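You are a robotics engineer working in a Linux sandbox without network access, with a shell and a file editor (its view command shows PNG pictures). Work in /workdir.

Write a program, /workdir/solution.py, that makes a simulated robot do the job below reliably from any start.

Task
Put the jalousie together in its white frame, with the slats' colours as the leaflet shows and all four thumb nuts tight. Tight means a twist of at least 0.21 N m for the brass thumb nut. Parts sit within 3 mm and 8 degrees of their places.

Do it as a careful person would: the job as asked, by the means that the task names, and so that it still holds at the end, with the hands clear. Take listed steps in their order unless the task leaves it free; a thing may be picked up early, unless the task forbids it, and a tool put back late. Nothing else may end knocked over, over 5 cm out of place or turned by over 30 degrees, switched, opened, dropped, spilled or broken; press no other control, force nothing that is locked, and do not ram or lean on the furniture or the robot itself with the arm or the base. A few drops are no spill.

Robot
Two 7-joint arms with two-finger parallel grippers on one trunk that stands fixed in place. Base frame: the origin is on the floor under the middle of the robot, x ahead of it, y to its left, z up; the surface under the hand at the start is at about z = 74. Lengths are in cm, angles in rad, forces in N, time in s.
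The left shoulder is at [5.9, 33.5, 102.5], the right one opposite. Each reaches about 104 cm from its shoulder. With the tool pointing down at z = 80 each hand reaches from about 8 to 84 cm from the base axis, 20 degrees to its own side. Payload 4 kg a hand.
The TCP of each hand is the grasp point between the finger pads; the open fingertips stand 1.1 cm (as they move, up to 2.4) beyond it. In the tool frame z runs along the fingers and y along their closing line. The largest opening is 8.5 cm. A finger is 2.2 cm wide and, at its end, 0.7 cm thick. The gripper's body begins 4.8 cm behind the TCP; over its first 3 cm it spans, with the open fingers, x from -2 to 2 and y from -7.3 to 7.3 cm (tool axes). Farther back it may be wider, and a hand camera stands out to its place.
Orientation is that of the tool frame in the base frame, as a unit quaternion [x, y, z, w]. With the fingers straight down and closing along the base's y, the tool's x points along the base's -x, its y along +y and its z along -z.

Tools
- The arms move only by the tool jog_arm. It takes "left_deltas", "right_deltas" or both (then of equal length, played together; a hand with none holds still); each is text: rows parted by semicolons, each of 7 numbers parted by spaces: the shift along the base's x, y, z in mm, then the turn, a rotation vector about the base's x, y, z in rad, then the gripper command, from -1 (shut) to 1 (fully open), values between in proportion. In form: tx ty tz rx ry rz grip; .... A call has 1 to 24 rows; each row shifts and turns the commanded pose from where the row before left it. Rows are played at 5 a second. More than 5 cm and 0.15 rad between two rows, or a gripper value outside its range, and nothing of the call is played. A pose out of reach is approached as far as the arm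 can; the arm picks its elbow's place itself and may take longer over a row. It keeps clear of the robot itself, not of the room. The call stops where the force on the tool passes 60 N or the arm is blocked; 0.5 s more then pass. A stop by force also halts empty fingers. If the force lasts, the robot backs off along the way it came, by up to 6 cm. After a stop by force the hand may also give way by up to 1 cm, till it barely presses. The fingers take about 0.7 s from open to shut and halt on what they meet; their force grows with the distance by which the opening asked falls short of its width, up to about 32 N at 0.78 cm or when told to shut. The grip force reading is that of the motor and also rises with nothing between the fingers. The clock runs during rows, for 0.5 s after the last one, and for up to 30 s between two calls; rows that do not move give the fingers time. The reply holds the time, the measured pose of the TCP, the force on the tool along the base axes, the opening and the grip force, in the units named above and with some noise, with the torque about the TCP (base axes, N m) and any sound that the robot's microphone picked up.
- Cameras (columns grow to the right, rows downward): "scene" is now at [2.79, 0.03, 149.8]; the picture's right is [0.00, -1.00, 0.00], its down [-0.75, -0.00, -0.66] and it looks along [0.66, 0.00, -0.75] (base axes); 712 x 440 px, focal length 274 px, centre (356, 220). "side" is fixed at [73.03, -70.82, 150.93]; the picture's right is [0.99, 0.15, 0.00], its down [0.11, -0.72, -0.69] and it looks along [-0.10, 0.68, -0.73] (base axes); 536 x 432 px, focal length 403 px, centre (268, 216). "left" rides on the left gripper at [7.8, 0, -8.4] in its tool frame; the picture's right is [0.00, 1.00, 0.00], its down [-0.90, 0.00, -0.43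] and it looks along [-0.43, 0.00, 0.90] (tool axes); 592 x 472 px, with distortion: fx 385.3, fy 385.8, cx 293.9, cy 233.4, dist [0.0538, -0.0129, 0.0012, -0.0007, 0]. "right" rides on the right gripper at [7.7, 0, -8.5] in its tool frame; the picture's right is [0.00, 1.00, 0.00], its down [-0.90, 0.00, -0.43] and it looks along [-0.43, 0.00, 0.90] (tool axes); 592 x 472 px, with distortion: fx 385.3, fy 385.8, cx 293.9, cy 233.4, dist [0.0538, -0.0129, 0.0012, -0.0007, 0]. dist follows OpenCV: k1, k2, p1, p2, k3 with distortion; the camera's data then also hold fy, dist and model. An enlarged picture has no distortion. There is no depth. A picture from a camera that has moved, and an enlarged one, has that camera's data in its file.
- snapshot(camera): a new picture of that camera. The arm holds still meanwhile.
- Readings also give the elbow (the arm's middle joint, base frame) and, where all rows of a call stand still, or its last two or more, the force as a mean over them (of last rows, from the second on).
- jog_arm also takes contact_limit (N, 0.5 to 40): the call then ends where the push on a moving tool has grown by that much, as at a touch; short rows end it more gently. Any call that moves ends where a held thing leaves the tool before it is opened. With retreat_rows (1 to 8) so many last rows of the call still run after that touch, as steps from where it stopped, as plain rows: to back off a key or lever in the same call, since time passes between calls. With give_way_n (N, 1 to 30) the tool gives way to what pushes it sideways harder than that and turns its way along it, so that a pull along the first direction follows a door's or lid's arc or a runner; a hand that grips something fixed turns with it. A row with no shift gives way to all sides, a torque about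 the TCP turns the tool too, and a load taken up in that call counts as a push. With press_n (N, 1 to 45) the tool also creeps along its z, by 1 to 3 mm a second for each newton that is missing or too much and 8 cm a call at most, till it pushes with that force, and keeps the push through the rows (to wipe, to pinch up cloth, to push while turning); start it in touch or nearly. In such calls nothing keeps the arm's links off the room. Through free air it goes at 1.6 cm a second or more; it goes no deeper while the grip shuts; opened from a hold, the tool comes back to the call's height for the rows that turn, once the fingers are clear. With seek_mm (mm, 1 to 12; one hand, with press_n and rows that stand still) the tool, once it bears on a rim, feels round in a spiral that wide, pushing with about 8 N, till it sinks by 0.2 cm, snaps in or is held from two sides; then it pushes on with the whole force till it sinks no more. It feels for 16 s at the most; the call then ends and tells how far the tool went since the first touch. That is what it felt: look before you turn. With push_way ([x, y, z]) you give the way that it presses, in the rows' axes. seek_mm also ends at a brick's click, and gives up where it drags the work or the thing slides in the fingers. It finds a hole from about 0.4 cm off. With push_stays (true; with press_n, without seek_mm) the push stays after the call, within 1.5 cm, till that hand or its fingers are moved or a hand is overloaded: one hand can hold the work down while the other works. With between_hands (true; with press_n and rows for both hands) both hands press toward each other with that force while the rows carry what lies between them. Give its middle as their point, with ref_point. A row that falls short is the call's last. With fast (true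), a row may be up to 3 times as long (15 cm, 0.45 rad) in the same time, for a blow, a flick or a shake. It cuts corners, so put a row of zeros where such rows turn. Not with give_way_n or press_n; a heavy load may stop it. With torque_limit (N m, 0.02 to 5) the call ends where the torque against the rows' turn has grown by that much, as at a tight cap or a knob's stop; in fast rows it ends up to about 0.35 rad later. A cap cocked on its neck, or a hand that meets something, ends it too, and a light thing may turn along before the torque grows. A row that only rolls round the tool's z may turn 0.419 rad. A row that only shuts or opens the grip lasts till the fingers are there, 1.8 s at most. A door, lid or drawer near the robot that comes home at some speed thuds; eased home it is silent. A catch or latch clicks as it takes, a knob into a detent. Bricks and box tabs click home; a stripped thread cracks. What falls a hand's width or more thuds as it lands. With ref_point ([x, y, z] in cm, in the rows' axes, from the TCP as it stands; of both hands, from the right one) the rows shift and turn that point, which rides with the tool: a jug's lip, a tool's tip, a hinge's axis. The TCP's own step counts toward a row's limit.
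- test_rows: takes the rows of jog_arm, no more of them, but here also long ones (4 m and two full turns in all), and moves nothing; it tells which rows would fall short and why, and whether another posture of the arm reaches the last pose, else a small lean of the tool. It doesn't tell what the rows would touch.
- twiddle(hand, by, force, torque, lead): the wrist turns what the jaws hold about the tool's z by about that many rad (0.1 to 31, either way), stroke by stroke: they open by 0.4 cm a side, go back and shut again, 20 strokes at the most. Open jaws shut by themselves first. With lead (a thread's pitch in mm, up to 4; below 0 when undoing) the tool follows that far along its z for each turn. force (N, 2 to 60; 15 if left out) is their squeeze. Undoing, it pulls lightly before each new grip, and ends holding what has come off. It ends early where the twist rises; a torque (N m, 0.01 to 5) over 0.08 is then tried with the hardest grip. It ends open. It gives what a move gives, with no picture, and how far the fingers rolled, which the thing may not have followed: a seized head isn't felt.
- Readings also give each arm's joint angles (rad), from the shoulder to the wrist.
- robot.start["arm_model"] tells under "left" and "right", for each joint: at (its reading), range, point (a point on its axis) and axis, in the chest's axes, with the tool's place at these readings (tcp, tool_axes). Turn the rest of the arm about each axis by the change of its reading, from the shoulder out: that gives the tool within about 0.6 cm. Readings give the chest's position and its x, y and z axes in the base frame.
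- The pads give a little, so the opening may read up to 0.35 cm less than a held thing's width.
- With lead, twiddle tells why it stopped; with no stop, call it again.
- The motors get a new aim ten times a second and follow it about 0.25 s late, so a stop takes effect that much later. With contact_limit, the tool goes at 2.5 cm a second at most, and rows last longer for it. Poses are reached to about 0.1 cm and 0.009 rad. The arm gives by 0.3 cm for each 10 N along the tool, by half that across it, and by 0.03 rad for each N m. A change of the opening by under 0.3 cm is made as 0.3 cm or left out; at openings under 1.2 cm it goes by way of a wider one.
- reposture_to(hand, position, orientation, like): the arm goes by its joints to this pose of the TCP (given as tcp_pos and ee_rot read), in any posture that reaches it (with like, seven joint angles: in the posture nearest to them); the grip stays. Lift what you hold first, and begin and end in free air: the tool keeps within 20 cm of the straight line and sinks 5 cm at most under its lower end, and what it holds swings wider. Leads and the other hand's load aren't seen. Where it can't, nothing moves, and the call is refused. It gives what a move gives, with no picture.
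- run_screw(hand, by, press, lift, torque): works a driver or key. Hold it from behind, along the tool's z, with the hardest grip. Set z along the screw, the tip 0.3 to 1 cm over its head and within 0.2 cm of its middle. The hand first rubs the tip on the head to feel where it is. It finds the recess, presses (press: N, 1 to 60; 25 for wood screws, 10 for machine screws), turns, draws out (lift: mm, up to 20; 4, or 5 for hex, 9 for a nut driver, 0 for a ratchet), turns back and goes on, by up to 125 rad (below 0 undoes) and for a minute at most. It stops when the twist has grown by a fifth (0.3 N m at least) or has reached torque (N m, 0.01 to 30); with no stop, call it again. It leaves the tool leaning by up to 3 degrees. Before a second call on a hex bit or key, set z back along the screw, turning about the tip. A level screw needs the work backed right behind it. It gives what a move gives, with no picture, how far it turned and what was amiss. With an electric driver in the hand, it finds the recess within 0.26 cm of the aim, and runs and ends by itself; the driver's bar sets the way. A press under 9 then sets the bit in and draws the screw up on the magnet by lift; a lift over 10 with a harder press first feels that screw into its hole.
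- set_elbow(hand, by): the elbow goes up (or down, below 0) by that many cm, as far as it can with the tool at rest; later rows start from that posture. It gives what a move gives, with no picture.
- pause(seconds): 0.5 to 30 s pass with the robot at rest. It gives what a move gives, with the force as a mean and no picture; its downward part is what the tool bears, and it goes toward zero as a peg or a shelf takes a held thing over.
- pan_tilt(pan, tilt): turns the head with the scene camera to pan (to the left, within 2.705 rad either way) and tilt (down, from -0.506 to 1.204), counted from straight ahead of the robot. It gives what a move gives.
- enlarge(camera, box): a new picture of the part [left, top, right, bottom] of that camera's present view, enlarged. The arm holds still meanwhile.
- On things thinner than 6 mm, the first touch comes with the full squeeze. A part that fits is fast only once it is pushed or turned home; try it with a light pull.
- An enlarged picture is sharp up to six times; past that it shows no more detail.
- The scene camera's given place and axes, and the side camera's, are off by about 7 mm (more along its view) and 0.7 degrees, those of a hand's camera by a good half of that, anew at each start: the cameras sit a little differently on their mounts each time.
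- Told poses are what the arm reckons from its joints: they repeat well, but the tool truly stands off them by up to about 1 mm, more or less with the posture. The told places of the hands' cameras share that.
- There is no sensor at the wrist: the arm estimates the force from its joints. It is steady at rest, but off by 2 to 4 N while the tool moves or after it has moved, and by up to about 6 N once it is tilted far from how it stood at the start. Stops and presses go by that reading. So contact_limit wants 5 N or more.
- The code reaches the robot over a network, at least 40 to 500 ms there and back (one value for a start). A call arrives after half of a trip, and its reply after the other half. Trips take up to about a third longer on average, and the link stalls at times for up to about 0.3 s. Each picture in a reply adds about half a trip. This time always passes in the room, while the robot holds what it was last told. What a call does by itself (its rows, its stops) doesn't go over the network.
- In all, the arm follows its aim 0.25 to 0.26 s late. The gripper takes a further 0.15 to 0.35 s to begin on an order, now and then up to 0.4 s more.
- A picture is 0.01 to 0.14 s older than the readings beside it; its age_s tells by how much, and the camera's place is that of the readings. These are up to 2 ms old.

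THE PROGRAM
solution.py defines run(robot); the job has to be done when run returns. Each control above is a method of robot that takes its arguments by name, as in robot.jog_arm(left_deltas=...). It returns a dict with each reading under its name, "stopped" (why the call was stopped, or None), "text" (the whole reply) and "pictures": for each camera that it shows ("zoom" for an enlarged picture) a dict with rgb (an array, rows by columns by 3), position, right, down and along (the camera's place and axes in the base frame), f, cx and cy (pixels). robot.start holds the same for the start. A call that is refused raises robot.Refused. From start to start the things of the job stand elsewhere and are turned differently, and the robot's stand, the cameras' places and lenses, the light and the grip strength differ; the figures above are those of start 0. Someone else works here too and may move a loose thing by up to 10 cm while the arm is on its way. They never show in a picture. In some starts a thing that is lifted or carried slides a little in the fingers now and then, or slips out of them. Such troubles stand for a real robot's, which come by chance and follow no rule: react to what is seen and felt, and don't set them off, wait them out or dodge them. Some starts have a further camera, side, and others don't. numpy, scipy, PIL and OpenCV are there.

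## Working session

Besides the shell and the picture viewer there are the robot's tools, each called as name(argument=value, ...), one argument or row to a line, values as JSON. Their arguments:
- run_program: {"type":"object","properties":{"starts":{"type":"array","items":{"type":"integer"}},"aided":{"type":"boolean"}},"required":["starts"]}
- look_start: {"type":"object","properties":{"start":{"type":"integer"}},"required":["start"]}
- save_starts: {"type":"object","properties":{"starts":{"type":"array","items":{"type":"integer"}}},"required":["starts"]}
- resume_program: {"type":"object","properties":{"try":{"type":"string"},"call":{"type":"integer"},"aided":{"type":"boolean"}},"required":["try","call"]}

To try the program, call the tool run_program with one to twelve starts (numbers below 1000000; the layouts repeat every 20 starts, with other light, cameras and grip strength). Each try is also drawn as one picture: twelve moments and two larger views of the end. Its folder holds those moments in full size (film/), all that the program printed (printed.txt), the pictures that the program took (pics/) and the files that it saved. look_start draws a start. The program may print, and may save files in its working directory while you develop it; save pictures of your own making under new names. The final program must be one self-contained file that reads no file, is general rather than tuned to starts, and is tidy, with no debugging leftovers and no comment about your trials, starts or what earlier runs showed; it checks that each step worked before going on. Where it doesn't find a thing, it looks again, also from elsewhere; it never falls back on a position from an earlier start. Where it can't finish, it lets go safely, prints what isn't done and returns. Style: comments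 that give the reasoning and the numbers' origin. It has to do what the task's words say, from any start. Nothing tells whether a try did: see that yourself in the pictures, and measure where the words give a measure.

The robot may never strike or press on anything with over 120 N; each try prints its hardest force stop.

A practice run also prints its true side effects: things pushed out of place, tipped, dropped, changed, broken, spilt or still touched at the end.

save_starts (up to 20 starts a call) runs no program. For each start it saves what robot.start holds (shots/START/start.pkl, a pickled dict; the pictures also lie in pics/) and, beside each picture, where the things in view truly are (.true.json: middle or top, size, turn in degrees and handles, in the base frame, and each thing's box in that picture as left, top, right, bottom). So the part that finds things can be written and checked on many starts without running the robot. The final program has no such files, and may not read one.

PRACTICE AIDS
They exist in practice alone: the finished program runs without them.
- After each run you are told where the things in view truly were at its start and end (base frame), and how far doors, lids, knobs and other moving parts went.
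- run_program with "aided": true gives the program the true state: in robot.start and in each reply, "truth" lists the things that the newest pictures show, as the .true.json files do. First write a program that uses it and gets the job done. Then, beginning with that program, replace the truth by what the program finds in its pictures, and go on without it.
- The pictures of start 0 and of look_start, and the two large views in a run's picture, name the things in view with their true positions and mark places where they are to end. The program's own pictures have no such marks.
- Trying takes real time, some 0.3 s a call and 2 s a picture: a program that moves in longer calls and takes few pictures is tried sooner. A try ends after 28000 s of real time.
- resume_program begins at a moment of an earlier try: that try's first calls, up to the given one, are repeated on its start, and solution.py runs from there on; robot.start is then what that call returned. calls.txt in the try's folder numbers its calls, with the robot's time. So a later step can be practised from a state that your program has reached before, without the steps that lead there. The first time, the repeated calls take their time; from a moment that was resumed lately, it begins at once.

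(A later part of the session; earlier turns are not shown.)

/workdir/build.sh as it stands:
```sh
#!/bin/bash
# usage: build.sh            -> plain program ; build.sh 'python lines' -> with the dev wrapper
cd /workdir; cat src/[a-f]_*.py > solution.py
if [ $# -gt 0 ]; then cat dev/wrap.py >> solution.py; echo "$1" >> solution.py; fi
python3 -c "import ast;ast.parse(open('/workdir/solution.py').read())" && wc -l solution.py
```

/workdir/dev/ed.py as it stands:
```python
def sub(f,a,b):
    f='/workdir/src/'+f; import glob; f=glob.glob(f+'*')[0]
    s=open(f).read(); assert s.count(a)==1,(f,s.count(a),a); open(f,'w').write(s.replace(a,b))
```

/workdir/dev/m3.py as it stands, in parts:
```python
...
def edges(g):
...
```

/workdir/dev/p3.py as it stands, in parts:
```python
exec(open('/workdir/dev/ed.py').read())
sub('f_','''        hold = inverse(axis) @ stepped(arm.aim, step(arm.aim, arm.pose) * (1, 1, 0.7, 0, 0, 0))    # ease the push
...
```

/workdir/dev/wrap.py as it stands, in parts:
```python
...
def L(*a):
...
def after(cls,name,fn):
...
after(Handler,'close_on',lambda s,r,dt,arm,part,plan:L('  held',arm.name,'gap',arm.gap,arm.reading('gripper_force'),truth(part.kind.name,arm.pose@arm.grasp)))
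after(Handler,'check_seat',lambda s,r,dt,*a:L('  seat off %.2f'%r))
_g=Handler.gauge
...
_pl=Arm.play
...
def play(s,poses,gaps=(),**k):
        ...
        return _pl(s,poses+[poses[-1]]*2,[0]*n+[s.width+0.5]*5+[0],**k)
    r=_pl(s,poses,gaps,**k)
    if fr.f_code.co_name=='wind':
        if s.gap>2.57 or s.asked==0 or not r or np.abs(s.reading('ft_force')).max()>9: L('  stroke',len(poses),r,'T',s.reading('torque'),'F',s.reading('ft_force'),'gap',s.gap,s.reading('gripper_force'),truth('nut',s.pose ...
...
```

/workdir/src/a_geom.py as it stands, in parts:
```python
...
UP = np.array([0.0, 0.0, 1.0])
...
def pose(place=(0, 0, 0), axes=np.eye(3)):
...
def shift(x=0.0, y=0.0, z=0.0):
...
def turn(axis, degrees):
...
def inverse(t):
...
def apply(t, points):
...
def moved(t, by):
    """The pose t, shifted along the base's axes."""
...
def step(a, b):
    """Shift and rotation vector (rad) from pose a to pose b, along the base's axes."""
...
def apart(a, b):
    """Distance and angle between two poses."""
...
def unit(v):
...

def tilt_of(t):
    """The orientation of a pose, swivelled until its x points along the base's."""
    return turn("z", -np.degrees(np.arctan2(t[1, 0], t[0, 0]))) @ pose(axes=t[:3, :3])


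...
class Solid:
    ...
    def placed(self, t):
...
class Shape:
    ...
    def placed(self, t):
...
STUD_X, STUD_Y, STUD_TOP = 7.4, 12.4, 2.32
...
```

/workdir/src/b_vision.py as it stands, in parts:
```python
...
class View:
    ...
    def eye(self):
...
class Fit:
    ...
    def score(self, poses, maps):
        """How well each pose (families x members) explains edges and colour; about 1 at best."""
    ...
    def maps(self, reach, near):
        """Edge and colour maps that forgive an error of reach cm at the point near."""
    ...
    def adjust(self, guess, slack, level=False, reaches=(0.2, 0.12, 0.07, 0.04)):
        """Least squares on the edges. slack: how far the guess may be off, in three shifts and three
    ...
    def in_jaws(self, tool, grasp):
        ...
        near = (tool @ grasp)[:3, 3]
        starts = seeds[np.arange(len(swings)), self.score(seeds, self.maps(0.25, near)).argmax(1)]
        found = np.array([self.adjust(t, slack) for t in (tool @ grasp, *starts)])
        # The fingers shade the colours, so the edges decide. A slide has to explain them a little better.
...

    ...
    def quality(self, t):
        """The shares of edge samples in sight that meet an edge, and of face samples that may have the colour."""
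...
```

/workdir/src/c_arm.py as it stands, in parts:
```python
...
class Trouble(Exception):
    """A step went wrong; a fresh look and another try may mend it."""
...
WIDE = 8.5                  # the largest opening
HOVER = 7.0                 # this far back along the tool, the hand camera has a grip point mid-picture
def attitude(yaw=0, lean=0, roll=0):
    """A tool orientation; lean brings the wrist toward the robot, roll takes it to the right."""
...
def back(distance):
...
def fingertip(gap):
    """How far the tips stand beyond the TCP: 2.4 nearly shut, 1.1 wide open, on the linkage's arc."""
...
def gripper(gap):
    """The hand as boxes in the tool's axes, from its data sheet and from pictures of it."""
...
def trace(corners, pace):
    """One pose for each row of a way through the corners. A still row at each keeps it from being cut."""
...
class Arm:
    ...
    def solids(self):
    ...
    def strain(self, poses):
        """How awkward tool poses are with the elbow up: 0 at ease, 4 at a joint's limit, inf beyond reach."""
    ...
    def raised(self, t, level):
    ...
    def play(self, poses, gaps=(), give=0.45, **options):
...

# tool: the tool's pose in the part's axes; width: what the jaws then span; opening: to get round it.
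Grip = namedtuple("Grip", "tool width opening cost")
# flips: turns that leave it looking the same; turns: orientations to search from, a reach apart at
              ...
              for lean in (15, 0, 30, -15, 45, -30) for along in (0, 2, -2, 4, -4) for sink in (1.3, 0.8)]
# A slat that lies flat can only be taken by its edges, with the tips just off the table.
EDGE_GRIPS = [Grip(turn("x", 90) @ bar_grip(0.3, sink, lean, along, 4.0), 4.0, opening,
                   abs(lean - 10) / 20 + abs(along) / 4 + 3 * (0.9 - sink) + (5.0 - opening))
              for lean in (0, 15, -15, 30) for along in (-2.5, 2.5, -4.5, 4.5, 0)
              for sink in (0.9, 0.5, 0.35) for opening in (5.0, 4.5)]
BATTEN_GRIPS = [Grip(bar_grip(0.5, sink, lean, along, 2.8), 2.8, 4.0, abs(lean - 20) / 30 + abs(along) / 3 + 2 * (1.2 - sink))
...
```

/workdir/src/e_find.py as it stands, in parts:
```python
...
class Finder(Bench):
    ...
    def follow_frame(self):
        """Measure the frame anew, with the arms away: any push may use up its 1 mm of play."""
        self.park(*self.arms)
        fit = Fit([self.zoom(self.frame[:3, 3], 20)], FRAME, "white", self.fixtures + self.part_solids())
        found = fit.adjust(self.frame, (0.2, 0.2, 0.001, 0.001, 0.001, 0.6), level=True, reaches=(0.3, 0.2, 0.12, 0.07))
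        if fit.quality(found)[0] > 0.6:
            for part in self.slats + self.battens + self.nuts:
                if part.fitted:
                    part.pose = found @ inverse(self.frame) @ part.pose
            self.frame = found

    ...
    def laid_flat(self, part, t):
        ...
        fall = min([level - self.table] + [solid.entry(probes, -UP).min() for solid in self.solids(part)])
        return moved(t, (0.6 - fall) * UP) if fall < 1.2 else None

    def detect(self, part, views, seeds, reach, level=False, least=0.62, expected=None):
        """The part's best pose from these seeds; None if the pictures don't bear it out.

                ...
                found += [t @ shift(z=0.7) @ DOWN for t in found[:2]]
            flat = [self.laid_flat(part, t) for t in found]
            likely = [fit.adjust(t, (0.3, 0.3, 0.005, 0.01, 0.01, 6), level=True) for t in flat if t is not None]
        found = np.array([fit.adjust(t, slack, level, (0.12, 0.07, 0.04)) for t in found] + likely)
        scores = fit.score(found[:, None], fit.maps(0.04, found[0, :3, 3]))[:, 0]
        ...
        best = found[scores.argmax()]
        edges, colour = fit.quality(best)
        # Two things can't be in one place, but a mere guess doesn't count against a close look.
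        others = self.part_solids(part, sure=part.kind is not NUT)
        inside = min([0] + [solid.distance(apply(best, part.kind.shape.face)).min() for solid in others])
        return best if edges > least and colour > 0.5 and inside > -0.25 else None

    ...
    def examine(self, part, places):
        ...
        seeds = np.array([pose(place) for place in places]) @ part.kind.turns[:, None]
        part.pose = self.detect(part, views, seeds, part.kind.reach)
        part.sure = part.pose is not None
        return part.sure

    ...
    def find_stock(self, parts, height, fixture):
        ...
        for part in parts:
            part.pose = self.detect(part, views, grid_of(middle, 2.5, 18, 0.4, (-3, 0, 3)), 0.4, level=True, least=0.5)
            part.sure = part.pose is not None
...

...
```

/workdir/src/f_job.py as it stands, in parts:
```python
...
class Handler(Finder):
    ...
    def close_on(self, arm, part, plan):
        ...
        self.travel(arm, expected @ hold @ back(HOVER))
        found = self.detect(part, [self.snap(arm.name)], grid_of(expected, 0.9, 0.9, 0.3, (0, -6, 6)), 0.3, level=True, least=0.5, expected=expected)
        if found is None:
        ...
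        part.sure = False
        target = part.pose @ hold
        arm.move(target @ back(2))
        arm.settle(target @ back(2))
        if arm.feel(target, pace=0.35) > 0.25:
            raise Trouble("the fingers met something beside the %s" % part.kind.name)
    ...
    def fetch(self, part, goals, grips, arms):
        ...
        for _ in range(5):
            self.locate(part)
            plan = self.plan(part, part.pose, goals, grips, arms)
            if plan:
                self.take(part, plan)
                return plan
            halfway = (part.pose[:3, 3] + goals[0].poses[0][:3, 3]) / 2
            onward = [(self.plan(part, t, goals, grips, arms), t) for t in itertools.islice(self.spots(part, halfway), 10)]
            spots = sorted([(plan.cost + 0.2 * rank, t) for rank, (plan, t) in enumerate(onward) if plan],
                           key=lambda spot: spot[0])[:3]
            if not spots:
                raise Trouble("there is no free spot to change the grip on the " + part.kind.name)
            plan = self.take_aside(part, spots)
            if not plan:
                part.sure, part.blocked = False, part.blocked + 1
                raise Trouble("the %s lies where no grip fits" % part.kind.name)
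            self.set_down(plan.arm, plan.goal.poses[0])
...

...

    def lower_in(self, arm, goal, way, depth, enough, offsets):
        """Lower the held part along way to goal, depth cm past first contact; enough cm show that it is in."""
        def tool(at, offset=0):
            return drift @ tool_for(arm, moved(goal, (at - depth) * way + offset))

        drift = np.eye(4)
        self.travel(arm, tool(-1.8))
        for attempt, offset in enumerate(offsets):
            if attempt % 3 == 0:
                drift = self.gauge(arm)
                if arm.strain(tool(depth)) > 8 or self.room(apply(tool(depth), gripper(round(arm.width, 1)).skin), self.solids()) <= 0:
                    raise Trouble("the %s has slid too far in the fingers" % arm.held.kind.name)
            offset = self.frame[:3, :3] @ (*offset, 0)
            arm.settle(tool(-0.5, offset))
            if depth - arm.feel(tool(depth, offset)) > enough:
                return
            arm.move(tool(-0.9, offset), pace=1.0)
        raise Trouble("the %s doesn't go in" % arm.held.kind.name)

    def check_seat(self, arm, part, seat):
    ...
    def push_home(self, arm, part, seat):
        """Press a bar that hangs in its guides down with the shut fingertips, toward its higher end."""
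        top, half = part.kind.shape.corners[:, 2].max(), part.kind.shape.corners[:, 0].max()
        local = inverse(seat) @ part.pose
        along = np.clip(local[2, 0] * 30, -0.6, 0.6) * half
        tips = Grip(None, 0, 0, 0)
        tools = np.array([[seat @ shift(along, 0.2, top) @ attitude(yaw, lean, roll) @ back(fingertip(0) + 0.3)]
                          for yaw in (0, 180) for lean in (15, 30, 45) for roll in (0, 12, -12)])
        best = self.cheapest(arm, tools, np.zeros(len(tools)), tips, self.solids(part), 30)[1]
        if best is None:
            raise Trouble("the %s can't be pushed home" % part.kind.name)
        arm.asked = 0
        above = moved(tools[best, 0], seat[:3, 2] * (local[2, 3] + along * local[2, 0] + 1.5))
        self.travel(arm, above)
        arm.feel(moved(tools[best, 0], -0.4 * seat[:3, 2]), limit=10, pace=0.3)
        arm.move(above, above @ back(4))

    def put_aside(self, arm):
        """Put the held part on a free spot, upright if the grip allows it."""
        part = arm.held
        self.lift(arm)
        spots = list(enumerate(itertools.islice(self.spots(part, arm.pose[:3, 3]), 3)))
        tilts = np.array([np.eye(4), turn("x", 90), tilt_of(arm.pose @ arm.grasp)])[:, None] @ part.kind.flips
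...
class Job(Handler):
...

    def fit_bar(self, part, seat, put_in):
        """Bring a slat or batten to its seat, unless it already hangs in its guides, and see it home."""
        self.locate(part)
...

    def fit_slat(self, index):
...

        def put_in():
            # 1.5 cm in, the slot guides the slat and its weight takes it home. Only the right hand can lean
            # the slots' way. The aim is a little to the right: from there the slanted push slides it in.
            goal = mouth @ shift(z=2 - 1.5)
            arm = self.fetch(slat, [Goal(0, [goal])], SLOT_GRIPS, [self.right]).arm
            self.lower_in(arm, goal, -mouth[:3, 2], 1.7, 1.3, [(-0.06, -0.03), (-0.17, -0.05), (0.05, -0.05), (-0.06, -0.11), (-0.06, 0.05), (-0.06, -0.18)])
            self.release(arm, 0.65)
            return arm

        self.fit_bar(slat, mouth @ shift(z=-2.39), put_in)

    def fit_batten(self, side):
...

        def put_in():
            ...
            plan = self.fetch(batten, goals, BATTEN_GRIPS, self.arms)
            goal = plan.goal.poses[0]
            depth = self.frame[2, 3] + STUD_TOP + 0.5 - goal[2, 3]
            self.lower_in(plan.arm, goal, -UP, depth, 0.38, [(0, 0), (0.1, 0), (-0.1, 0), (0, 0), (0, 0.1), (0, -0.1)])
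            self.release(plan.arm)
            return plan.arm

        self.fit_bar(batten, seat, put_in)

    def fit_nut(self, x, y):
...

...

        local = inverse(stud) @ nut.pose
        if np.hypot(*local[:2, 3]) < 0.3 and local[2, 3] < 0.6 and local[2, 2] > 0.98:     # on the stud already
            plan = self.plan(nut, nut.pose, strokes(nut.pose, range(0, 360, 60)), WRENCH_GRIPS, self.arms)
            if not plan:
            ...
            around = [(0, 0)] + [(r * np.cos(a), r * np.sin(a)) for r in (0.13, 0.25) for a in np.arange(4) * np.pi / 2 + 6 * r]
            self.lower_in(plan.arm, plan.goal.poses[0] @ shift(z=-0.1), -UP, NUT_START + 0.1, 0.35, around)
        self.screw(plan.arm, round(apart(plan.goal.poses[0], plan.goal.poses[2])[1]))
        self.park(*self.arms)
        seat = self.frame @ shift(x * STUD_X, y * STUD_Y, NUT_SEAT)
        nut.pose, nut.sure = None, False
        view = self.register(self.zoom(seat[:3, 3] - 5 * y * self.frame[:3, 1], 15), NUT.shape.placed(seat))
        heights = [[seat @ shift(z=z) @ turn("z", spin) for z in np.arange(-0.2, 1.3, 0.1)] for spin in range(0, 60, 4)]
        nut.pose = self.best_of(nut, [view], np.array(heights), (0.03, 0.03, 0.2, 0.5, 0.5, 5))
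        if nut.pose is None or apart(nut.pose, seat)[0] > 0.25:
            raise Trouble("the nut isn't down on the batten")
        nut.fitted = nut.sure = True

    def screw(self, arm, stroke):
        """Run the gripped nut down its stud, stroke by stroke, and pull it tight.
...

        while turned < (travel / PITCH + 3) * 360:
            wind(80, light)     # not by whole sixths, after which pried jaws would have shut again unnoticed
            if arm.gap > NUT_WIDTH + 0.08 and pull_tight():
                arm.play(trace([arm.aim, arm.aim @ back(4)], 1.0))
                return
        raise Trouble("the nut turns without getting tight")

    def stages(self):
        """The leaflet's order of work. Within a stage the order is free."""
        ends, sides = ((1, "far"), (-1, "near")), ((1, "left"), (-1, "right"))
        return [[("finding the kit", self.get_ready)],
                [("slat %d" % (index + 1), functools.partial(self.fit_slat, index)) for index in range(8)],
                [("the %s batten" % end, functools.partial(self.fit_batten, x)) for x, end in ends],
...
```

View /workdir/view/a.png

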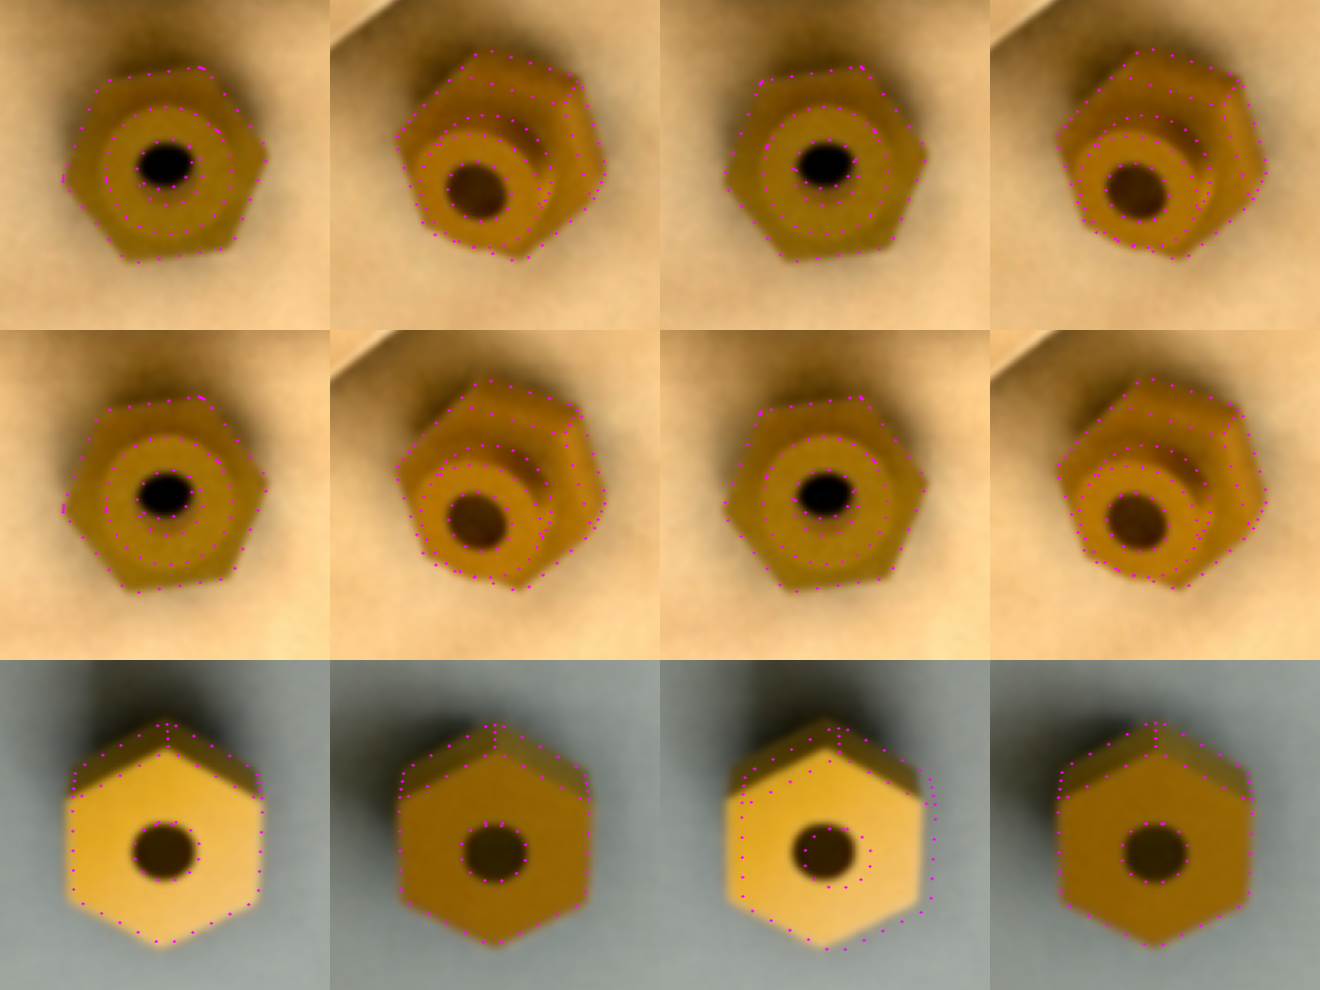

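```bash
cd /workdir && python3 - <<'E'
exec(open('dev/ed.py').read())
sub('e_','''            flat = [self.laid_flat(part, t) for t in found]
            likely = [fit.adjust(t, (0.3, 0.3, 0.005, 0.01, 0.01, 6), level=True) for t in flat if t is not None]
''','''            # Two views may disagree on the height by 3 mm, so it is left free till the choice is made.
            flat = [fit.adjust(t, (0.3, 0.3, 0.3, 0.01, 0.01, 6), level=True)
                    for t in (self.laid_flat(part, t) for t in found) if t is not None]
            likely = [t for t in flat if self.laid_flat(part, t) is not None]
''')
sub('e_','''        edges, colour = fit.quality(best)
        # Two things''','''        edges, colour = fit.quality(best)
        if not level and scores.argmax() >= len(found) - len(likely):
            best = self.laid_flat(part, best)
        # Two things''')
sub('e_','''part.pose = self.detect(part, views, seeds, part.kind.reach)
''','''# Edges between faces of one colour are faint, and an upturned nut shows many of them.
        part.pose = self.detect(part, views, seeds, part.kind.reach, least=0.55 if part.kind is NUT else 0.62)
''')
sub('e_','level=False, least=0.62, expected=None','level=False, least=0.5, expected=None')
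sub('e_','level=True, least=0.5)','level=True)')
sub('f_','level=True, least=0.5, expected=expected)','level=True, expected=expected)')

# edge grips
sub('c_','''# tool: the tool's pose in the part's axes; width: what the jaws then span; opening: to get round it.
Grip = namedtuple("Grip", "tool width opening cost")''','''# tool: the tool's pose in the part's axes; width: what the jaws then span; opening: to get round it;
# scrape: how much farther the tool goes to take it, so that the tips brush what it lies on.
Grip = namedtuple("Grip", "tool width opening cost scrape", defaults=[0, 0])''')
sub('c_','''# A slat that lies flat can only be taken by its edges, with the tips just off the table.
EDGE_GRIPS = [Grip(turn("x", 90) @ bar_grip(0.3, sink, lean, along, 4.0), 4.0, opening,
                   abs(lean - 10) / 20 + abs(along) / 4 + 3 * (0.9 - sink) + (5.0 - opening))
              for lean in (0, 15, -15, 30) for along in (-2.5, 2.5, -4.5, 4.5, 0)
              for sink in (0.9, 0.5, 0.35) for opening in (5.0, 4.5)]''','''# A slat that lies flat can only be taken by its edges. Tips that are 2 mm off the table ride over it.
EDGE_GRIPS = [Grip(turn("x", 90) @ bar_grip(0.3, sink, lean, along, 4.0), 4.0, opening,
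                   abs(lean - 10) / 20 + abs(along) / 4 + 3 * (0.9 - sink) + (5.0 - opening), max(0, 0.63 - sink))
              for lean in (0, 15, -15, 30) for along in (-2.5, 2.5, -4.5, 4.5, 0)
              for sink in (0.9, 0.48) for opening in (5.0, 4.5)]''')
sub('f_','''        target = part.pose @ hold
        arm.move(target @ back(2))
        arm.settle(target @ back(2))
        if arm.feel(target, pace=0.35) > 0.25:''','''        target = part.pose @ hold @ back(-plan.grip.scrape)
        arm.move(target @ back(2))
        arm.settle(target @ back(2))
        if arm.feel(target, pace=0.35) > 0.25 + plan.grip.scrape:''')

# staged entry
sub('f_','''    def lower_in(self, arm, goal, way, depth, enough, offsets):
        """Lower the held part along way to goal, depth cm past first contact; enough cm show that it is in."""
        def tool(at, offset=0):
            return drift @ tool_for(arm, moved(goal, (at - depth) * way + offset))

        drift = np.eye(4)
        self.travel(arm, tool(-1.8))
        for attempt, offset in enumerate(offsets):
            if attempt % 3 == 0:
                drift = self.gauge(arm)
                if arm.strain(tool(depth)) > 8 or self.room(apply(tool(depth), gripper(round(arm.width, 1)).skin), self.solids()) <= 0:
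                    raise Trouble("the %s has slid too far in the fingers" % arm.held.kind.name)
            offset = self.frame[:3, :3] @ (*offset, 0)
            arm.settle(tool(-0.5, offset))
            if depth - arm.feel(tool(depth, offset)) > enough:
                return
            arm.move(tool(-0.9, offset), pace=1.0)
        raise Trouble("the %s doesn't go in" % arm.held.kind.name)
''','''    def lower_in(self, arm, start, stages, offsets):
        """Feel the held part into its place, from the pose start just over it.

        stages: its further poses, each with how far short of it the part may stop. When it is caught,
        it is drawn back and tried again with the next of the offsets (in the frame's x and y).
        """
        def tool(t, offset=(0, 0)):
            return drift @ tool_for(arm, moved(t, self.frame[:3, :2] @ offset))

        drift, goal = np.eye(4), stages[-1][0]
        out = unit(start[:3, 3] - goal[:3, 3])
        self.travel(arm, tool(moved(start, 1.3 * out)))
        for offset in offsets:
            drift = self.gauge(arm)
            hand = apply(tool(goal), gripper(round(arm.width, 1)).skin)
            if arm.strain(tool(goal)) > 8 or self.room(hand, self.solids()) <= 0:
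                raise Trouble("the %s has slid too far in the fingers" % arm.held.kind.name)
            arm.settle(tool(start, offset))
            if all(arm.feel(tool(t, offset)) < short for t, short in stages):
                return
            arm.feel(tool(moved(start, 0.6 * out), offset), limit=15, pace=0.5)
        raise Trouble("the %s doesn't go in" % arm.held.kind.name)
''')
sub('f_','''        def put_in():
            # 1.5 cm in, the slot guides the slat and its weight takes it home. Only the right hand can lean
            # the slots' way. The aim is a little to the right: from there the slanted push slides it in.
            goal = mouth @ shift(z=2 - 1.5)
            arm = self.fetch(slat, [Goal(0, [goal])], SLOT_GRIPS, [self.right]).arm
            self.lower_in(arm, goal, -mouth[:3, 2], 1.7, 1.3, [(-0.06, -0.03), (-0.17, -0.05), (0.05, -0.05), (-0.06, -0.11), (-0.06, 0.05), (-0.06, -0.18)])
''','''        def entered(depth, along=0.0, dip=0):
            return mouth @ shift(along, 0, -depth) @ turn("y", dip) @ shift(z=2)

        def put_in():
            # The slots are 2.6 mm longer than a slat, less than the cameras can vouch for. So its far corner
            # dips in first, well short of the end, and is slid up to it: then the near corner is sure to clear.
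            # 1.5 cm in, its weight takes it home. Only the right hand can lean the slots' way.
            arm = self.fetch(slat, [Goal(0, [entered(1.5)])], SLOT_GRIPS, [self.right]).arm
            stages = [(entered(0, -0.22, 4), 0.35), (entered(0, 0.15, 4), 0.5), (entered(1.5, 0.11), 0.2)]
            # The aim is a little to the right: from there the slanted push slides it in.
            self.lower_in(arm, entered(-1.1, -0.22, 4), stages, [(0, y) for y in (-0.03, -0.1, 0.04, -0.17, 0.11)])
''')
sub('f_','''            self.lower_in(plan.arm, goal, -UP, depth, 0.38, [(0, 0), (0.1, 0), (-0.1, 0), (0, 0), (0, 0.1), (0, -0.1)])
''','''            self.lower_in(plan.arm, moved(goal, (depth + 0.5) * UP), [(goal, depth - 0.38)],
                          [(0, 0), (0.1, 0), (-0.1, 0), (0, 0.1), (0, -0.1)])
''')
sub('f_','''            self.lower_in(plan.arm, plan.goal.poses[0] @ shift(z=-0.1), -UP, NUT_START + 0.1, 0.35, around)
''','''            goal = plan.goal.poses[0]
            self.lower_in(plan.arm, goal @ shift(z=NUT_START + 0.5), [(goal @ shift(z=-0.1), 0.38)], around)
''')
sub('f_','''local[2, 3] < 0.6 and local[2, 2] > 0.98:     # on the stud already
''','''local[2, 3] < 0.6 and local[2, 2] > 0.93:     # on the stud already
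            nut.pose = pose(nut.pose[:3, 3], (nut.pose @ inverse(tilt_of(nut.pose)))[:3, :3])
''')
sub('f_','''        while turned < (travel / PITCH + 3) * 360:
            wind(80, light)     # not by whole sixths, after which pried jaws would have shut again unnoticed
            if arm.gap > NUT_WIDTH + 0.08 and pull_tight():
                arm.play(trace([arm.aim, arm.aim @ back(4)], 1.0))
                return
''','''        while turned < (travel / PITCH + 3) * 360:
            for _ in range(4):
                wind(80, light)     # not by whole sixths, after which pried jaws would have shut again unnoticed
                if arm.gap > NUT_WIDTH + 0.08 and pull_tight():
                    arm.aim = arm.pose
                    return arm.move(arm.aim @ back(4), pace=1.0)
            # Steps of 0.03 mm a row get lost, and the hand would ride up the nut: set it right once a turn.
            place = arm.aim
            arm.jaws(opening)
            arm.aim = arm.pose
            arm.play([place], give=1.0)
''')
E
grep -n "Grip(None" src/*.py; time python3 dev/q10.py 017_start32 017_start39 017_start20 016_start12 | tail -12
```

```text
src/f_job.py:222:        tips = Grip(None, 0, 0, 0)
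src/f_job.py:243:            best = self.cheapest(arm, tool_for(arm, poses), 10 * (1 - costs), Grip(None, arm.width, arm.width + 1.2, 0), self.solids(), 30)[1]
start32 nut 165 [81.5  1.9 80.2] 0 [0.92 0.01 0.   0.62 0.85 0.99]
start32 nut 176 [ 77.5 -52.3  74.9] 0 [11.58  0.06  0.    0.11  0.93  0.99]
start32 nut 218 [ 76.5 -51.7  74.9] 0 [11.66  0.05  0.    0.11  0.96  0.99]
start32 nut 230 [ 66.6 -22.9  80.2] 0 [ 0.85 -0.    0.    0.6   0.94  1.  ]
start39 slat 117 [53.5  3.1 77.8] 46 [-0.81 -0.15 -0.83 -0.15  0.75  1.  ]
start39 slat 127 [53.7  3.  77.7] 46 [-1.63 -0.02 -1.64 -0.03  0.79  1.  ]
start39 nut 177 [ 41.4 -13.3  74.9] 0 [22.4  -0.15  0.    0.05  0.91  1.  ]
start39 nut 191 [41.1 16.5 74.9] 0 [ 2.28 -0.29  0.    0.05  0.75  1.  ]
start20 nut 209 [81.5 11.8 80.2] 0 [ 0.38 -0.12  0.    0.48  0.98  1.  ]
start20 nut 234 [ 81.5 -12.8  80.2] 0 [0.93 0.03 0.   0.62 0.93 1.  ]
start20 nut 256 [66.7 12.  80.2] 0 [ 0.75 -0.    0.    0.59  0.98  1.  ]
54 [4.14 0.08 0.27 0.18 0.83 0.99] 3.4000957012176514
real	1m35.417s
user	2m55.830s
sys	0m10.183s
```

```bash
cd /workdir && python3 - <<'E'
exec(open('dev/ed.py').read())
sub('e_','''if fall < 1.2 else None''','''if 0 < fall < 1.2 else None''')
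sub('a_','''def tilt_of(t):
    """The orientation of a pose, swivelled until its x points along the base's."""
    return turn("z", -np.degrees(np.arctan2(t[1, 0], t[0, 0]))) @ pose(axes=t[:3, :3])
''','''def upright(t):
    """The pose with its z straight up, and its x on the same bearing."""
    return pose(t[:3, 3]) @ turn("z", np.degrees(np.arctan2(t[1, 0], t[0, 0])))


def tilt_of(t):
    return inverse(upright(t)) @ t
''')
sub('f_','''nut.pose = pose(nut.pose[:3, 3], (nut.pose @ inverse(tilt_of(nut.pose)))[:3, :3])''','''nut.pose = upright(nut.pose)''')
sub('b_','''        starts = seeds[np.arange(len(swings)), self.score(seeds, self.maps(0.25, near)).argmax(1)]
''','''        scores = self.score(seeds, self.maps(0.25, near))
        starts = seeds[np.arange(len(swings)), scores.argmax(1)][scores.max(1) > scores.max() - 0.08]
''')
sub('f_','''        """Press a bar that hangs in its guides down with the shut fingertips, toward its higher end."""
        top, half = part.kind.shape.corners[:, 2].max(), part.kind.shape.corners[:, 0].max()
        local = inverse(seat) @ part.pose
        along = np.clip(local[2, 0] * 30, -0.6, 0.6) * half
        tips = Grip(None, 0, 0, 0)
        tools = np.array([[seat @ shift(along, 0.2, top) @ attitude(yaw, lean, roll) @ back(fingertip(0) + 0.3)]
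                          for yaw in (0, 180) for lean in (15, 30, 45) for roll in (0, 12, -12)])
        best = self.cheapest(arm, tools, np.zeros(len(tools)), tips, self.solids(part), 30)[1]
        if best is None:
            raise Trouble("the %s can't be pushed home" % part.kind.name)
        arm.asked = 0
        above = moved(tools[best, 0], seat[:3, 2] * (local[2, 3] + along * local[2, 0] + 1.5))
        self.travel(arm, above)
        arm.feel(moved(tools[best, 0], -0.4 * seat[:3, 2]), limit=10, pace=0.3)
        arm.move(above, above @ back(4))
''','''        """Press a bar that hangs in its guides down with the shut fingertips, toward its higher end.

        Tells how far over its place the bar then stands there, by touch.
        """
        half, _, top = part.kind.shape.corners.max(0)
        local, out = inverse(seat) @ part.pose, seat[:3, 2]
        along = np.clip(local[2, 0] * 30, -0.6, 0.6) * half
        hands = [attitude(yaw, lean, roll) @ back(fingertip(0))
                 for yaw in (0, 180) for lean in (15, 30, 45) for roll in (0, 12, -12)]
        tools = np.array([[seat @ shift(along, 0, top - apply(t, gripper(0).corners)[:, 2].min()) @ t] for t in hands])
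        best = self.cheapest(arm, tools, np.zeros(len(tools)), Grip(None, 0, 0), self.solids(part), 30)[1]
        if best is None:
            raise Trouble("the %s can't be pushed home" % part.kind.name)
        above = moved(tools[best, 0], (local[2, 3] + along * local[2, 0] + 1.5) * out)
        arm.jaws(0)
        self.travel(arm, above)
        short = arm.feel(moved(tools[best, 0], -0.2 * out), limit=10, pace=0.3)
        arm.move(above, above @ back(4))
        arm.jaws(WIDE / 2)
        return short - 0.2
''')
sub('f_','Grip(None, arm.width, arm.width + 1.2, 0)','Grip(None, arm.width, arm.width + 1.2)')
sub('f_','''        self.locate(part)
        corners = apply(inverse(seat) @ part.nearest_flip(part.pose, seat), part.kind.shape.corners) - part.kind.shape.corners
        guided = np.abs(corners[:, 1]).max() < 0.3 and np.abs(corners[:, 0].mean()) < 0.25 and corners[:, 2].max() < (3.5 if part.kind is SLAT else 1.8)
        arm = self.right if guided else put_in()
        if guided:
            self.look(arm, seat[:3, 3], 22)
        for _ in range(3):
            if self.check_seat(arm, part, seat) < 0.22:     # the task allows 3 mm
                part.fitted = True
                return
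            if np.abs((inverse(seat) @ part.pose)[:2, 3]).max() > 0.3 or (part.kind is BATTEN and apply(part.pose, part.kind.shape.corners)[:, 2].max() > seat[2, 3] + 2.6):
                break
            self.push_home(arm, part, seat)
        raise Trouble("the %s isn't home" % part.kind.name)
''','''        def guided():
            corners = part.kind.shape.corners
            off = apply(inverse(seat) @ part.nearest_flip(part.pose, seat), corners) - corners
            return np.abs(off[:, 1]).max() < 0.35 and abs(off[:, 0].mean()) < 0.35 and off[:, 2].max() < guides

        self.locate(part)
        if guided():
            arm = self.right
            self.look(arm, seat[:3, 3], 22)
        else:
            arm = put_in()
        felt = np.inf
        for _ in range(4):
            # The task allows 3 mm. Pictures and touch are each good to 1 mm, now and then to 2.
            seen = self.check_seat(arm, part, seat)
            if seen < 0.22 or (seen < 0.45 and felt < 0.2):
                part.fitted = True
                return
            if not guided():
                break
            felt = self.push_home(arm, part, seat)
        raise Trouble("the %s isn't home" % part.kind.name)
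''')
sub('f_','''    def fit_bar(self, part, seat, put_in):
        """Bring a slat or batten to its seat, unless it already hangs in its guides, and see it home."""''','''    def fit_bar(self, part, seat, guides, put_in):
        """Bring a slat or batten to its seat, unless it already hangs in its guides (so many cm long); see it home."""''')
sub('f_','self.fit_bar(slat, mouth @ shift(z=-2.39), put_in)','self.fit_bar(slat, mouth @ shift(z=-2.39), 3.5, put_in)')
sub('f_','self.fit_bar(batten, seat, put_in)','self.fit_bar(batten, seat, STUD_TOP - 0.5, put_in)')
sub('f_','''        self.park(*self.arms)
        seat = self.frame @ shift(x * STUD_X, y * STUD_Y, NUT_SEAT)
        nut.pose, nut.sure = None, False
        view = self.register(self.zoom(seat[:3, 3] - 5 * y * self.frame[:3, 1], 15), NUT.shape.placed(seat))
        heights = [[seat @ shift(z=z) @ turn("z", spin) for z in np.arange(-0.2, 1.3, 0.1)] for spin in range(0, 60, 4)]
        nut.pose = self.best_of(nut, [view], np.array(heights), (0.03, 0.03, 0.2, 0.5, 0.5, 5))
        if nut.pose is None or apart(nut.pose, seat)[0] > 0.25:
''','''        seat = self.frame @ shift(x * STUD_X, y * STUD_Y, NUT_SEAT)
        views = [self.snap(plan.arm.name)]
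        self.park(plan.arm)
        views.append(self.zoom(seat[:3, 3] - 5 * y * self.frame[:3, 1], 15))
        nut.lose()
        views = [self.register(view, NUT.shape.placed(seat)) for view in views]
        heights = [[seat @ shift(z=z) @ turn("z", spin) for z in np.arange(-0.2, 1.3, 0.1)] for spin in range(0, 60, 4)]
        nut.pose = self.best_of(nut, views, np.array(heights), (0.05, 0.05, 0.2, 0.5, 0.5, 5))
        if nut.pose is None or nut.pose[2, 3] - seat[2, 3] > 0.28:
''')
sub('f_','''return arm.move(arm.aim @ back(4), pace=1.0)''','''return arm.move(arm.aim @ back(2), arm.raised(arm.aim @ back(HOVER - 1), 0), pace=1.0)''')
s=open('dev/wrap.py').read()
s=s.replace("after(Handler,'check_seat'","after(Handler,'push_home',lambda s,r,dt,*a:L('  pushed home, felt %.2f'%r))\nafter(Handler,'check_seat'")
s=s.replace("    r=_pl(s,poses,gaps,**k)\n","    if fr.f_code.co_name=='screw' and len(poses)==1: L('  creep',step(poses[0],s.pose)*[1,1,1,57.3,57.3,57.3])\n    r=_pl(s,poses,gaps,**k)\n")
open('dev/wrap.py','w').write(s)
E
./build.sh 'DROP=0.6; ONLY=list(range(0,9))'; python3 dev/q8.py SLAT_SHAPE 017_start39 | tail -4;  python3 dev/q8.py NUT_SHAPE 017_start39 017_start32 017_start20| tail -4
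```

```text
1947 solution.py
('017_start39', 87, 35) [0.27 0.07 0.29]
('017_start39', 122, 35) [0.16 0.17 0.16]
11 [0.1  0.07 0.11] 1.878719156438654
('017_start20', 247, 0) [7.3]
18 [1.78] 0.7917909092373319
```

run_program(
  starts=[21,28,31,29],
  aided=true,
)

```text
start 21: the program ran to its end; ended at 941 s after 608 calls; force stops 0; side effects: none; picture: runs/018_start21/film.png
truly, at the start (base frame, cm): jalousie slat middle [65.5, 32.6, 76.8], turned -90.0 degrees; jalousie slat middle [65.5, 21.8, 76.8], turned -90.0 degrees; jalousie slat middle [65.5, 29.9, 76.8], turned -90.0 degrees; jalousie slat middle [65.5, 19.1, 76.8], turned -90.0 degrees; jalousie slat middle [65.5, 27.2, 76.8], turned -90.0 degrees; jalousie slat middle [65.5, 16.4, 76.8], turned -90.0 degrees; jalousie slat middle [65.5, 24.5, 76.8], turned -90.0 degrees; jalousie slat middle [65.5, 13.7, 76.8], turned -90.0 degrees; cover batten middle [62.2, -27.0, 76.3], turned 0.0 degrees; cover batten middle [62.2, -32.8, 76.3], turned 0.0 degrees; brass thumb nut middle [48.3, -37.5, 74.9], turned -177.0 degrees; brass thumb nut middle [46.5, -46.4, 74.9], turned 152.0 degrees; brass thumb nut middle [60.0, -47.4, 74.9], turned 87.0 degrees; brass thumb nut middle [62.7, -40.2, 75.7], turned 25.0 degrees; jalousie frame middle [64.0, -5.5, 77.3], turned -90.0 degrees
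truly, at the end (base frame, cm): jalousie slat middle [64.0, 3.8, 76.3], turned -90.0 degrees; jalousie slat middle [64.0, -4.3, 76.3], turned 90.0 degrees; jalousie slat middle [64.1, -1.6, 76.3], turned 90.0 degrees; jalousie slat middle [64.1, -9.7, 76.3], turned -90.0 degrees; jalousie slat middle [64.1, -7.0, 76.3], turned -90.0 degrees; jalousie slat middle [64.4, 10.2, 75.2], turned 90.0 degrees; jalousie slat middle [64.1, -12.4, 76.3], turned -90.0 degrees; jalousie slat middle [64.1, -15.1, 76.3], turned -90.0 degrees; cover batten middle [62.2, -27.0, 76.3], turned 0.0 degrees; cover batten middle [62.2, -32.8, 76.3], turned 0.0 degrees; brass thumb nut middle [48.3, -37.5, 74.9], turned -177.0 degrees; brass thumb nut middle [46.5, -46.4, 74.9], turned 152.0 degrees; brass thumb nut middle [60.0, -47.4, 74.9], turned 87.0 degrees; brass thumb nut middle [62.7, -40.2, 75.7], turned 25.0 degrees; trigger stick middle [53.0, -67.3, 80.7], turned -90.0 degrees; lever rest middle [53.0, -62.2, 78.3], turned -90.0 degrees
slat 2: a slat slipped out of the left hand
slat 3: a slat slipped out of the right hand
slat 3: the slat lies where no grip fits
slat 4: a slat slipped out of the right hand
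slat 4: a slat slipped out of the left hand
slat 5: a slat slipped out of the left hand
slat 7: the slat lies where no grip fits
slat 7: the slat lies where no grip fits
slat 7: the slat lies where no grip fits
slat 7: the slat lies where no grip fits
slat 7: the slat lies where no grip fits
FAILED slat 7
slat 8: a slat slipped out of the left hand
NOT DONE t 940.9 pics 129

start 28: the program ran to its end; ended at 1268 s after 783 calls; force stops 0; side effects: none; picture: runs/018_start28/film.png
truly, at the start (base frame, cm): jalousie slat middle [60.5, 42.6, 76.8], turned -90.0 degrees; jalousie slat middle [60.5, 31.8, 76.8], turned -90.0 degrees; jalousie slat middle [60.5, 39.9, 76.8], turned -90.0 degrees; jalousie slat middle [60.5, 29.1, 76.8], turned -90.0 degrees; jalousie slat middle [60.5, 37.2, 76.8], turned -90.0 degrees; jalousie slat middle [60.5, 26.4, 76.8], turned -90.0 degrees; jalousie slat middle [60.5, 34.5, 76.8], turned -90.0 degrees; jalousie slat middle [60.5, 23.7, 76.8], turned -90.0 degrees; cover batten middle [57.2, -17.0, 76.3], turned 0.0 degrees; cover batten middle [57.2, -22.8, 76.3], turned 0.0 degrees; brass thumb nut middle [45.9, 1.5, 74.9], turned 158.0 degrees; brass thumb nut middle [42.8, -9.1, 74.9], turned 6.0 degrees; brass thumb nut middle [60.9, -31.8, 75.7], turned 66.0 degrees; brass thumb nut middle [66.0, -30.3, 75.7], turned -61.0 degrees; jalousie frame middle [59.0, 4.5, 77.3], turned -90.0 degrees; jalousie leaflet middle [81.9, 25.7, 87.3], turned -90.0 degrees
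truly, at the end (base frame, cm): jalousie slat middle [59.0, 13.9, 76.3], turned 90.0 degrees; jalousie slat middle [59.1, 5.8, 76.3], turned 90.0 degrees; jalousie slat middle [59.2, 8.5, 76.3], turned 90.0 degrees; jalousie slat middle [59.1, 0.4, 76.3], turned 90.0 degrees; jalousie slat middle [59.0, 3.1, 76.3], turned -90.0 degrees; jalousie slat middle [59.0, -5.0, 76.3], turned 90.0 degrees; jalousie slat middle [59.1, -2.3, 76.3], turned 90.0 degrees; jalousie slat middle [59.1, 11.2, 76.3], turned 90.0 degrees; cover batten middle [57.2, -17.0, 76.3], turned 0.0 degrees; cover batten middle [57.2, -22.8, 76.3], turned 0.0 degrees; brass thumb nut middle [46.1, 0.9, 74.9], turned 159.0 degrees; brass thumb nut middle [42.8, -9.1, 74.9], turned 6.0 degrees; brass thumb nut middle [60.9, -31.8, 75.7], turned 66.0 degrees; brass thumb nut middle [66.0, -30.3, 75.7], turned -61.0 degrees; trigger stick middle [48.0, -57.3, 80.7], turned -90.0 degrees; lever rest middle [48.0, -52.2, 78.3], turned -90.0 degrees
slat 1: a slat slipped out of the left hand
slat 1: the slat lies where no grip fits
slat 2: a slat slipped out of the left hand
slat 2: a slat slipped out of the right hand
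slat 2: the right arm stopped short (None)
slat 3: a slat slipped out of the left hand
slat 4: a slat slipped out of the right hand
slat 4: a slat slipped out of the left hand
slat 6: a slat slipped out of the left hand
slat 7: a slat slipped out of the right hand
slat 8: a slat slipped out of the left hand
slat 8: a slat slipped out of the left hand
done t 1267.7 pics 145

start 31: the program ran to its end; ended at 1395 s after 733 calls; force stops 0; side effects: none; picture: runs/018_start31/film.png
truly, at the start (base frame, cm): jalousie slat middle [75.5, 32.6, 76.8], turned -90.0 degrees; jalousie slat middle [75.5, 21.8, 76.8], turned -90.0 degrees; jalousie slat middle [75.5, 29.9, 76.8], turned -90.0 degrees; jalousie slat middle [75.5, 19.1, 76.8], turned -90.0 degrees; jalousie slat middle [75.5, 27.2, 76.8], turned -90.0 degrees; jalousie slat middle [75.5, 16.4, 76.8], turned -90.0 degrees; jalousie slat middle [75.5, 24.5, 76.8], turned -90.0 degrees; jalousie slat middle [75.5, 13.7, 76.8], turned -90.0 degrees; cover batten middle [72.2, -27.0, 76.3], turned 0.0 degrees; cover batten middle [72.2, -32.8, 76.3], turned 0.0 degrees; brass thumb nut middle [62.5, -48.3, 74.9], turned 32.0 degrees; brass thumb nut middle [74.8, -46.7, 74.9], turned -170.0 degrees; brass thumb nut middle [59.0, -42.9, 74.9], turned -135.0 degrees; brass thumb nut middle [82.1, -42.6, 75.7], turned -67.0 degrees; jalousie frame middle [74.0, -5.5, 77.3], turned -90.0 degrees
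truly, at the end (base frame, cm): jalousie slat middle [74.1, 4.0, 76.3], turned -90.0 degrees; jalousie slat middle [74.1, 1.3, 76.3], turned -90.0 degrees; jalousie slat middle [74.1, -1.4, 76.3], turned 90.0 degrees; jalousie slat middle [74.1, -4.1, 76.3], turned 90.0 degrees; jalousie slat middle [74.1, -6.8, 76.3], turned 90.0 degrees; jalousie slat middle [74.1, -9.5, 76.3], turned -90.0 degrees; jalousie slat middle [74.2, -12.2, 76.3], turned 90.0 degrees; jalousie slat middle [74.2, -14.9, 76.3], turned 90.0 degrees; cover batten middle [72.2, -27.0, 76.3], turned 0.0 degrees; cover batten middle [72.2, -32.8, 76.3], turned 0.0 degrees; brass thumb nut middle [62.5, -48.3, 74.9], turned 32.0 degrees; brass thumb nut middle [74.8, -46.7, 74.9], turned -170.0 degrees; brass thumb nut middle [59.0, -42.9, 74.9], turned -135.0 degrees; brass thumb nut middle [82.1, -42.6, 75.7], turned -67.0 degrees; trigger stick middle [63.0, -67.3, 80.7], turned -90.0 degrees; lever rest middle [63.0, -62.2, 78.3], turned -90.0 degrees
slat 1: a slat slipped out of the left hand
slat 2: a slat slipped out of the right hand
slat 3: a slat slipped out of the left hand
slat 4: a slat slipped out of the left hand
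slat 6: a slat slipped out of the left hand
slat 7: a slat slipped out of the right hand
slat 8: a slat slipped out of the right hand
done t 1394.4 pics 127

start 29: the program ran to its end; ended at 911 s after 550 calls; force stops 0; side effects: none; picture: runs/018_start29/film.png
truly, at the start (base frame, cm): jalousie slat middle [70.5, 27.6, 76.8], turned -90.0 degrees; jalousie slat middle [70.5, 16.8, 76.8], turned -90.0 degrees; jalousie slat middle [70.5, 24.9, 76.8], turned -90.0 degrees; jalousie slat middle [70.5, 14.1, 76.8], turned -90.0 degrees; jalousie slat middle [70.5, 22.2, 76.8], turned -90.0 degrees; jalousie slat middle [70.5, 11.4, 76.8], turned -90.0 degrees; jalousie slat middle [70.5, 19.5, 76.8], turned -90.0 degrees; jalousie slat middle [70.5, 8.7, 76.8], turned -90.0 degrees; cover batten middle [67.2, -32.0, 76.3], turned 0.0 degrees; cover batten middle [67.2, -37.8, 76.3], turned 0.0 degrees; brass thumb nut middle [55.4, -50.4, 74.9], turned 31.0 degrees; brass thumb nut middle [78.3, -52.3, 74.9], turned -8.0 degrees; brass thumb nut middle [68.4, -51.8, 74.9], turned -131.0 degrees; brass thumb nut middle [62.1, -43.0, 75.7], turned -8.0 degrees; jalousie frame middle [69.0, -10.5, 77.3], turned -90.0 degrees; peg cap middle [58.0, -57.7, 75.8], turned -90.0 degrees
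truly, at the end (base frame, cm): jalousie slat middle [69.1, -1.2, 76.3], turned 90.0 degrees; jalousie slat middle [69.1, -3.9, 76.3], turned -90.0 degrees; jalousie slat middle [69.2, -6.6, 76.3], turned 90.0 degrees; jalousie slat middle [69.1, -9.3, 76.3], turned -90.0 degrees; jalousie slat middle [69.1, -12.0, 76.3], turned 90.0 degrees; jalousie slat middle [69.1, -14.7, 76.3], turned 90.0 degrees; jalousie slat middle [69.1, -17.4, 76.3], turned -90.0 degrees; jalousie slat middle [69.1, -20.1, 76.3], turned -90.0 degrees; cover batten middle [67.2, -32.0, 76.3], turned 0.0 degrees; cover batten middle [67.2, -37.8, 76.3], turned 0.0 degrees; brass thumb nut middle [55.4, -50.4, 74.9], turned 31.0 degrees; brass thumb nut middle [78.3, -52.3, 74.9], turned -8.0 degrees; brass thumb nut middle [68.4, -51.8, 74.9], turned -131.0 degrees; brass thumb nut middle [62.1, -43.0, 75.7], turned -8.0 degrees; trigger stick middle [58.0, -72.3, 80.7], turned -90.0 degrees; lever rest middle [58.0, -67.2, 78.3], turned -90.0 degrees
slat 1: a slat slipped out of the right hand
slat 2: a slat slipped out of the left hand
slat 3: a slat slipped out of the right hand
slat 4: a slat slipped out of the left hand
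slat 4: the slat isn't where it was
slat 8: a slat slipped out of the right hand
done t 911.0 pics 109
```

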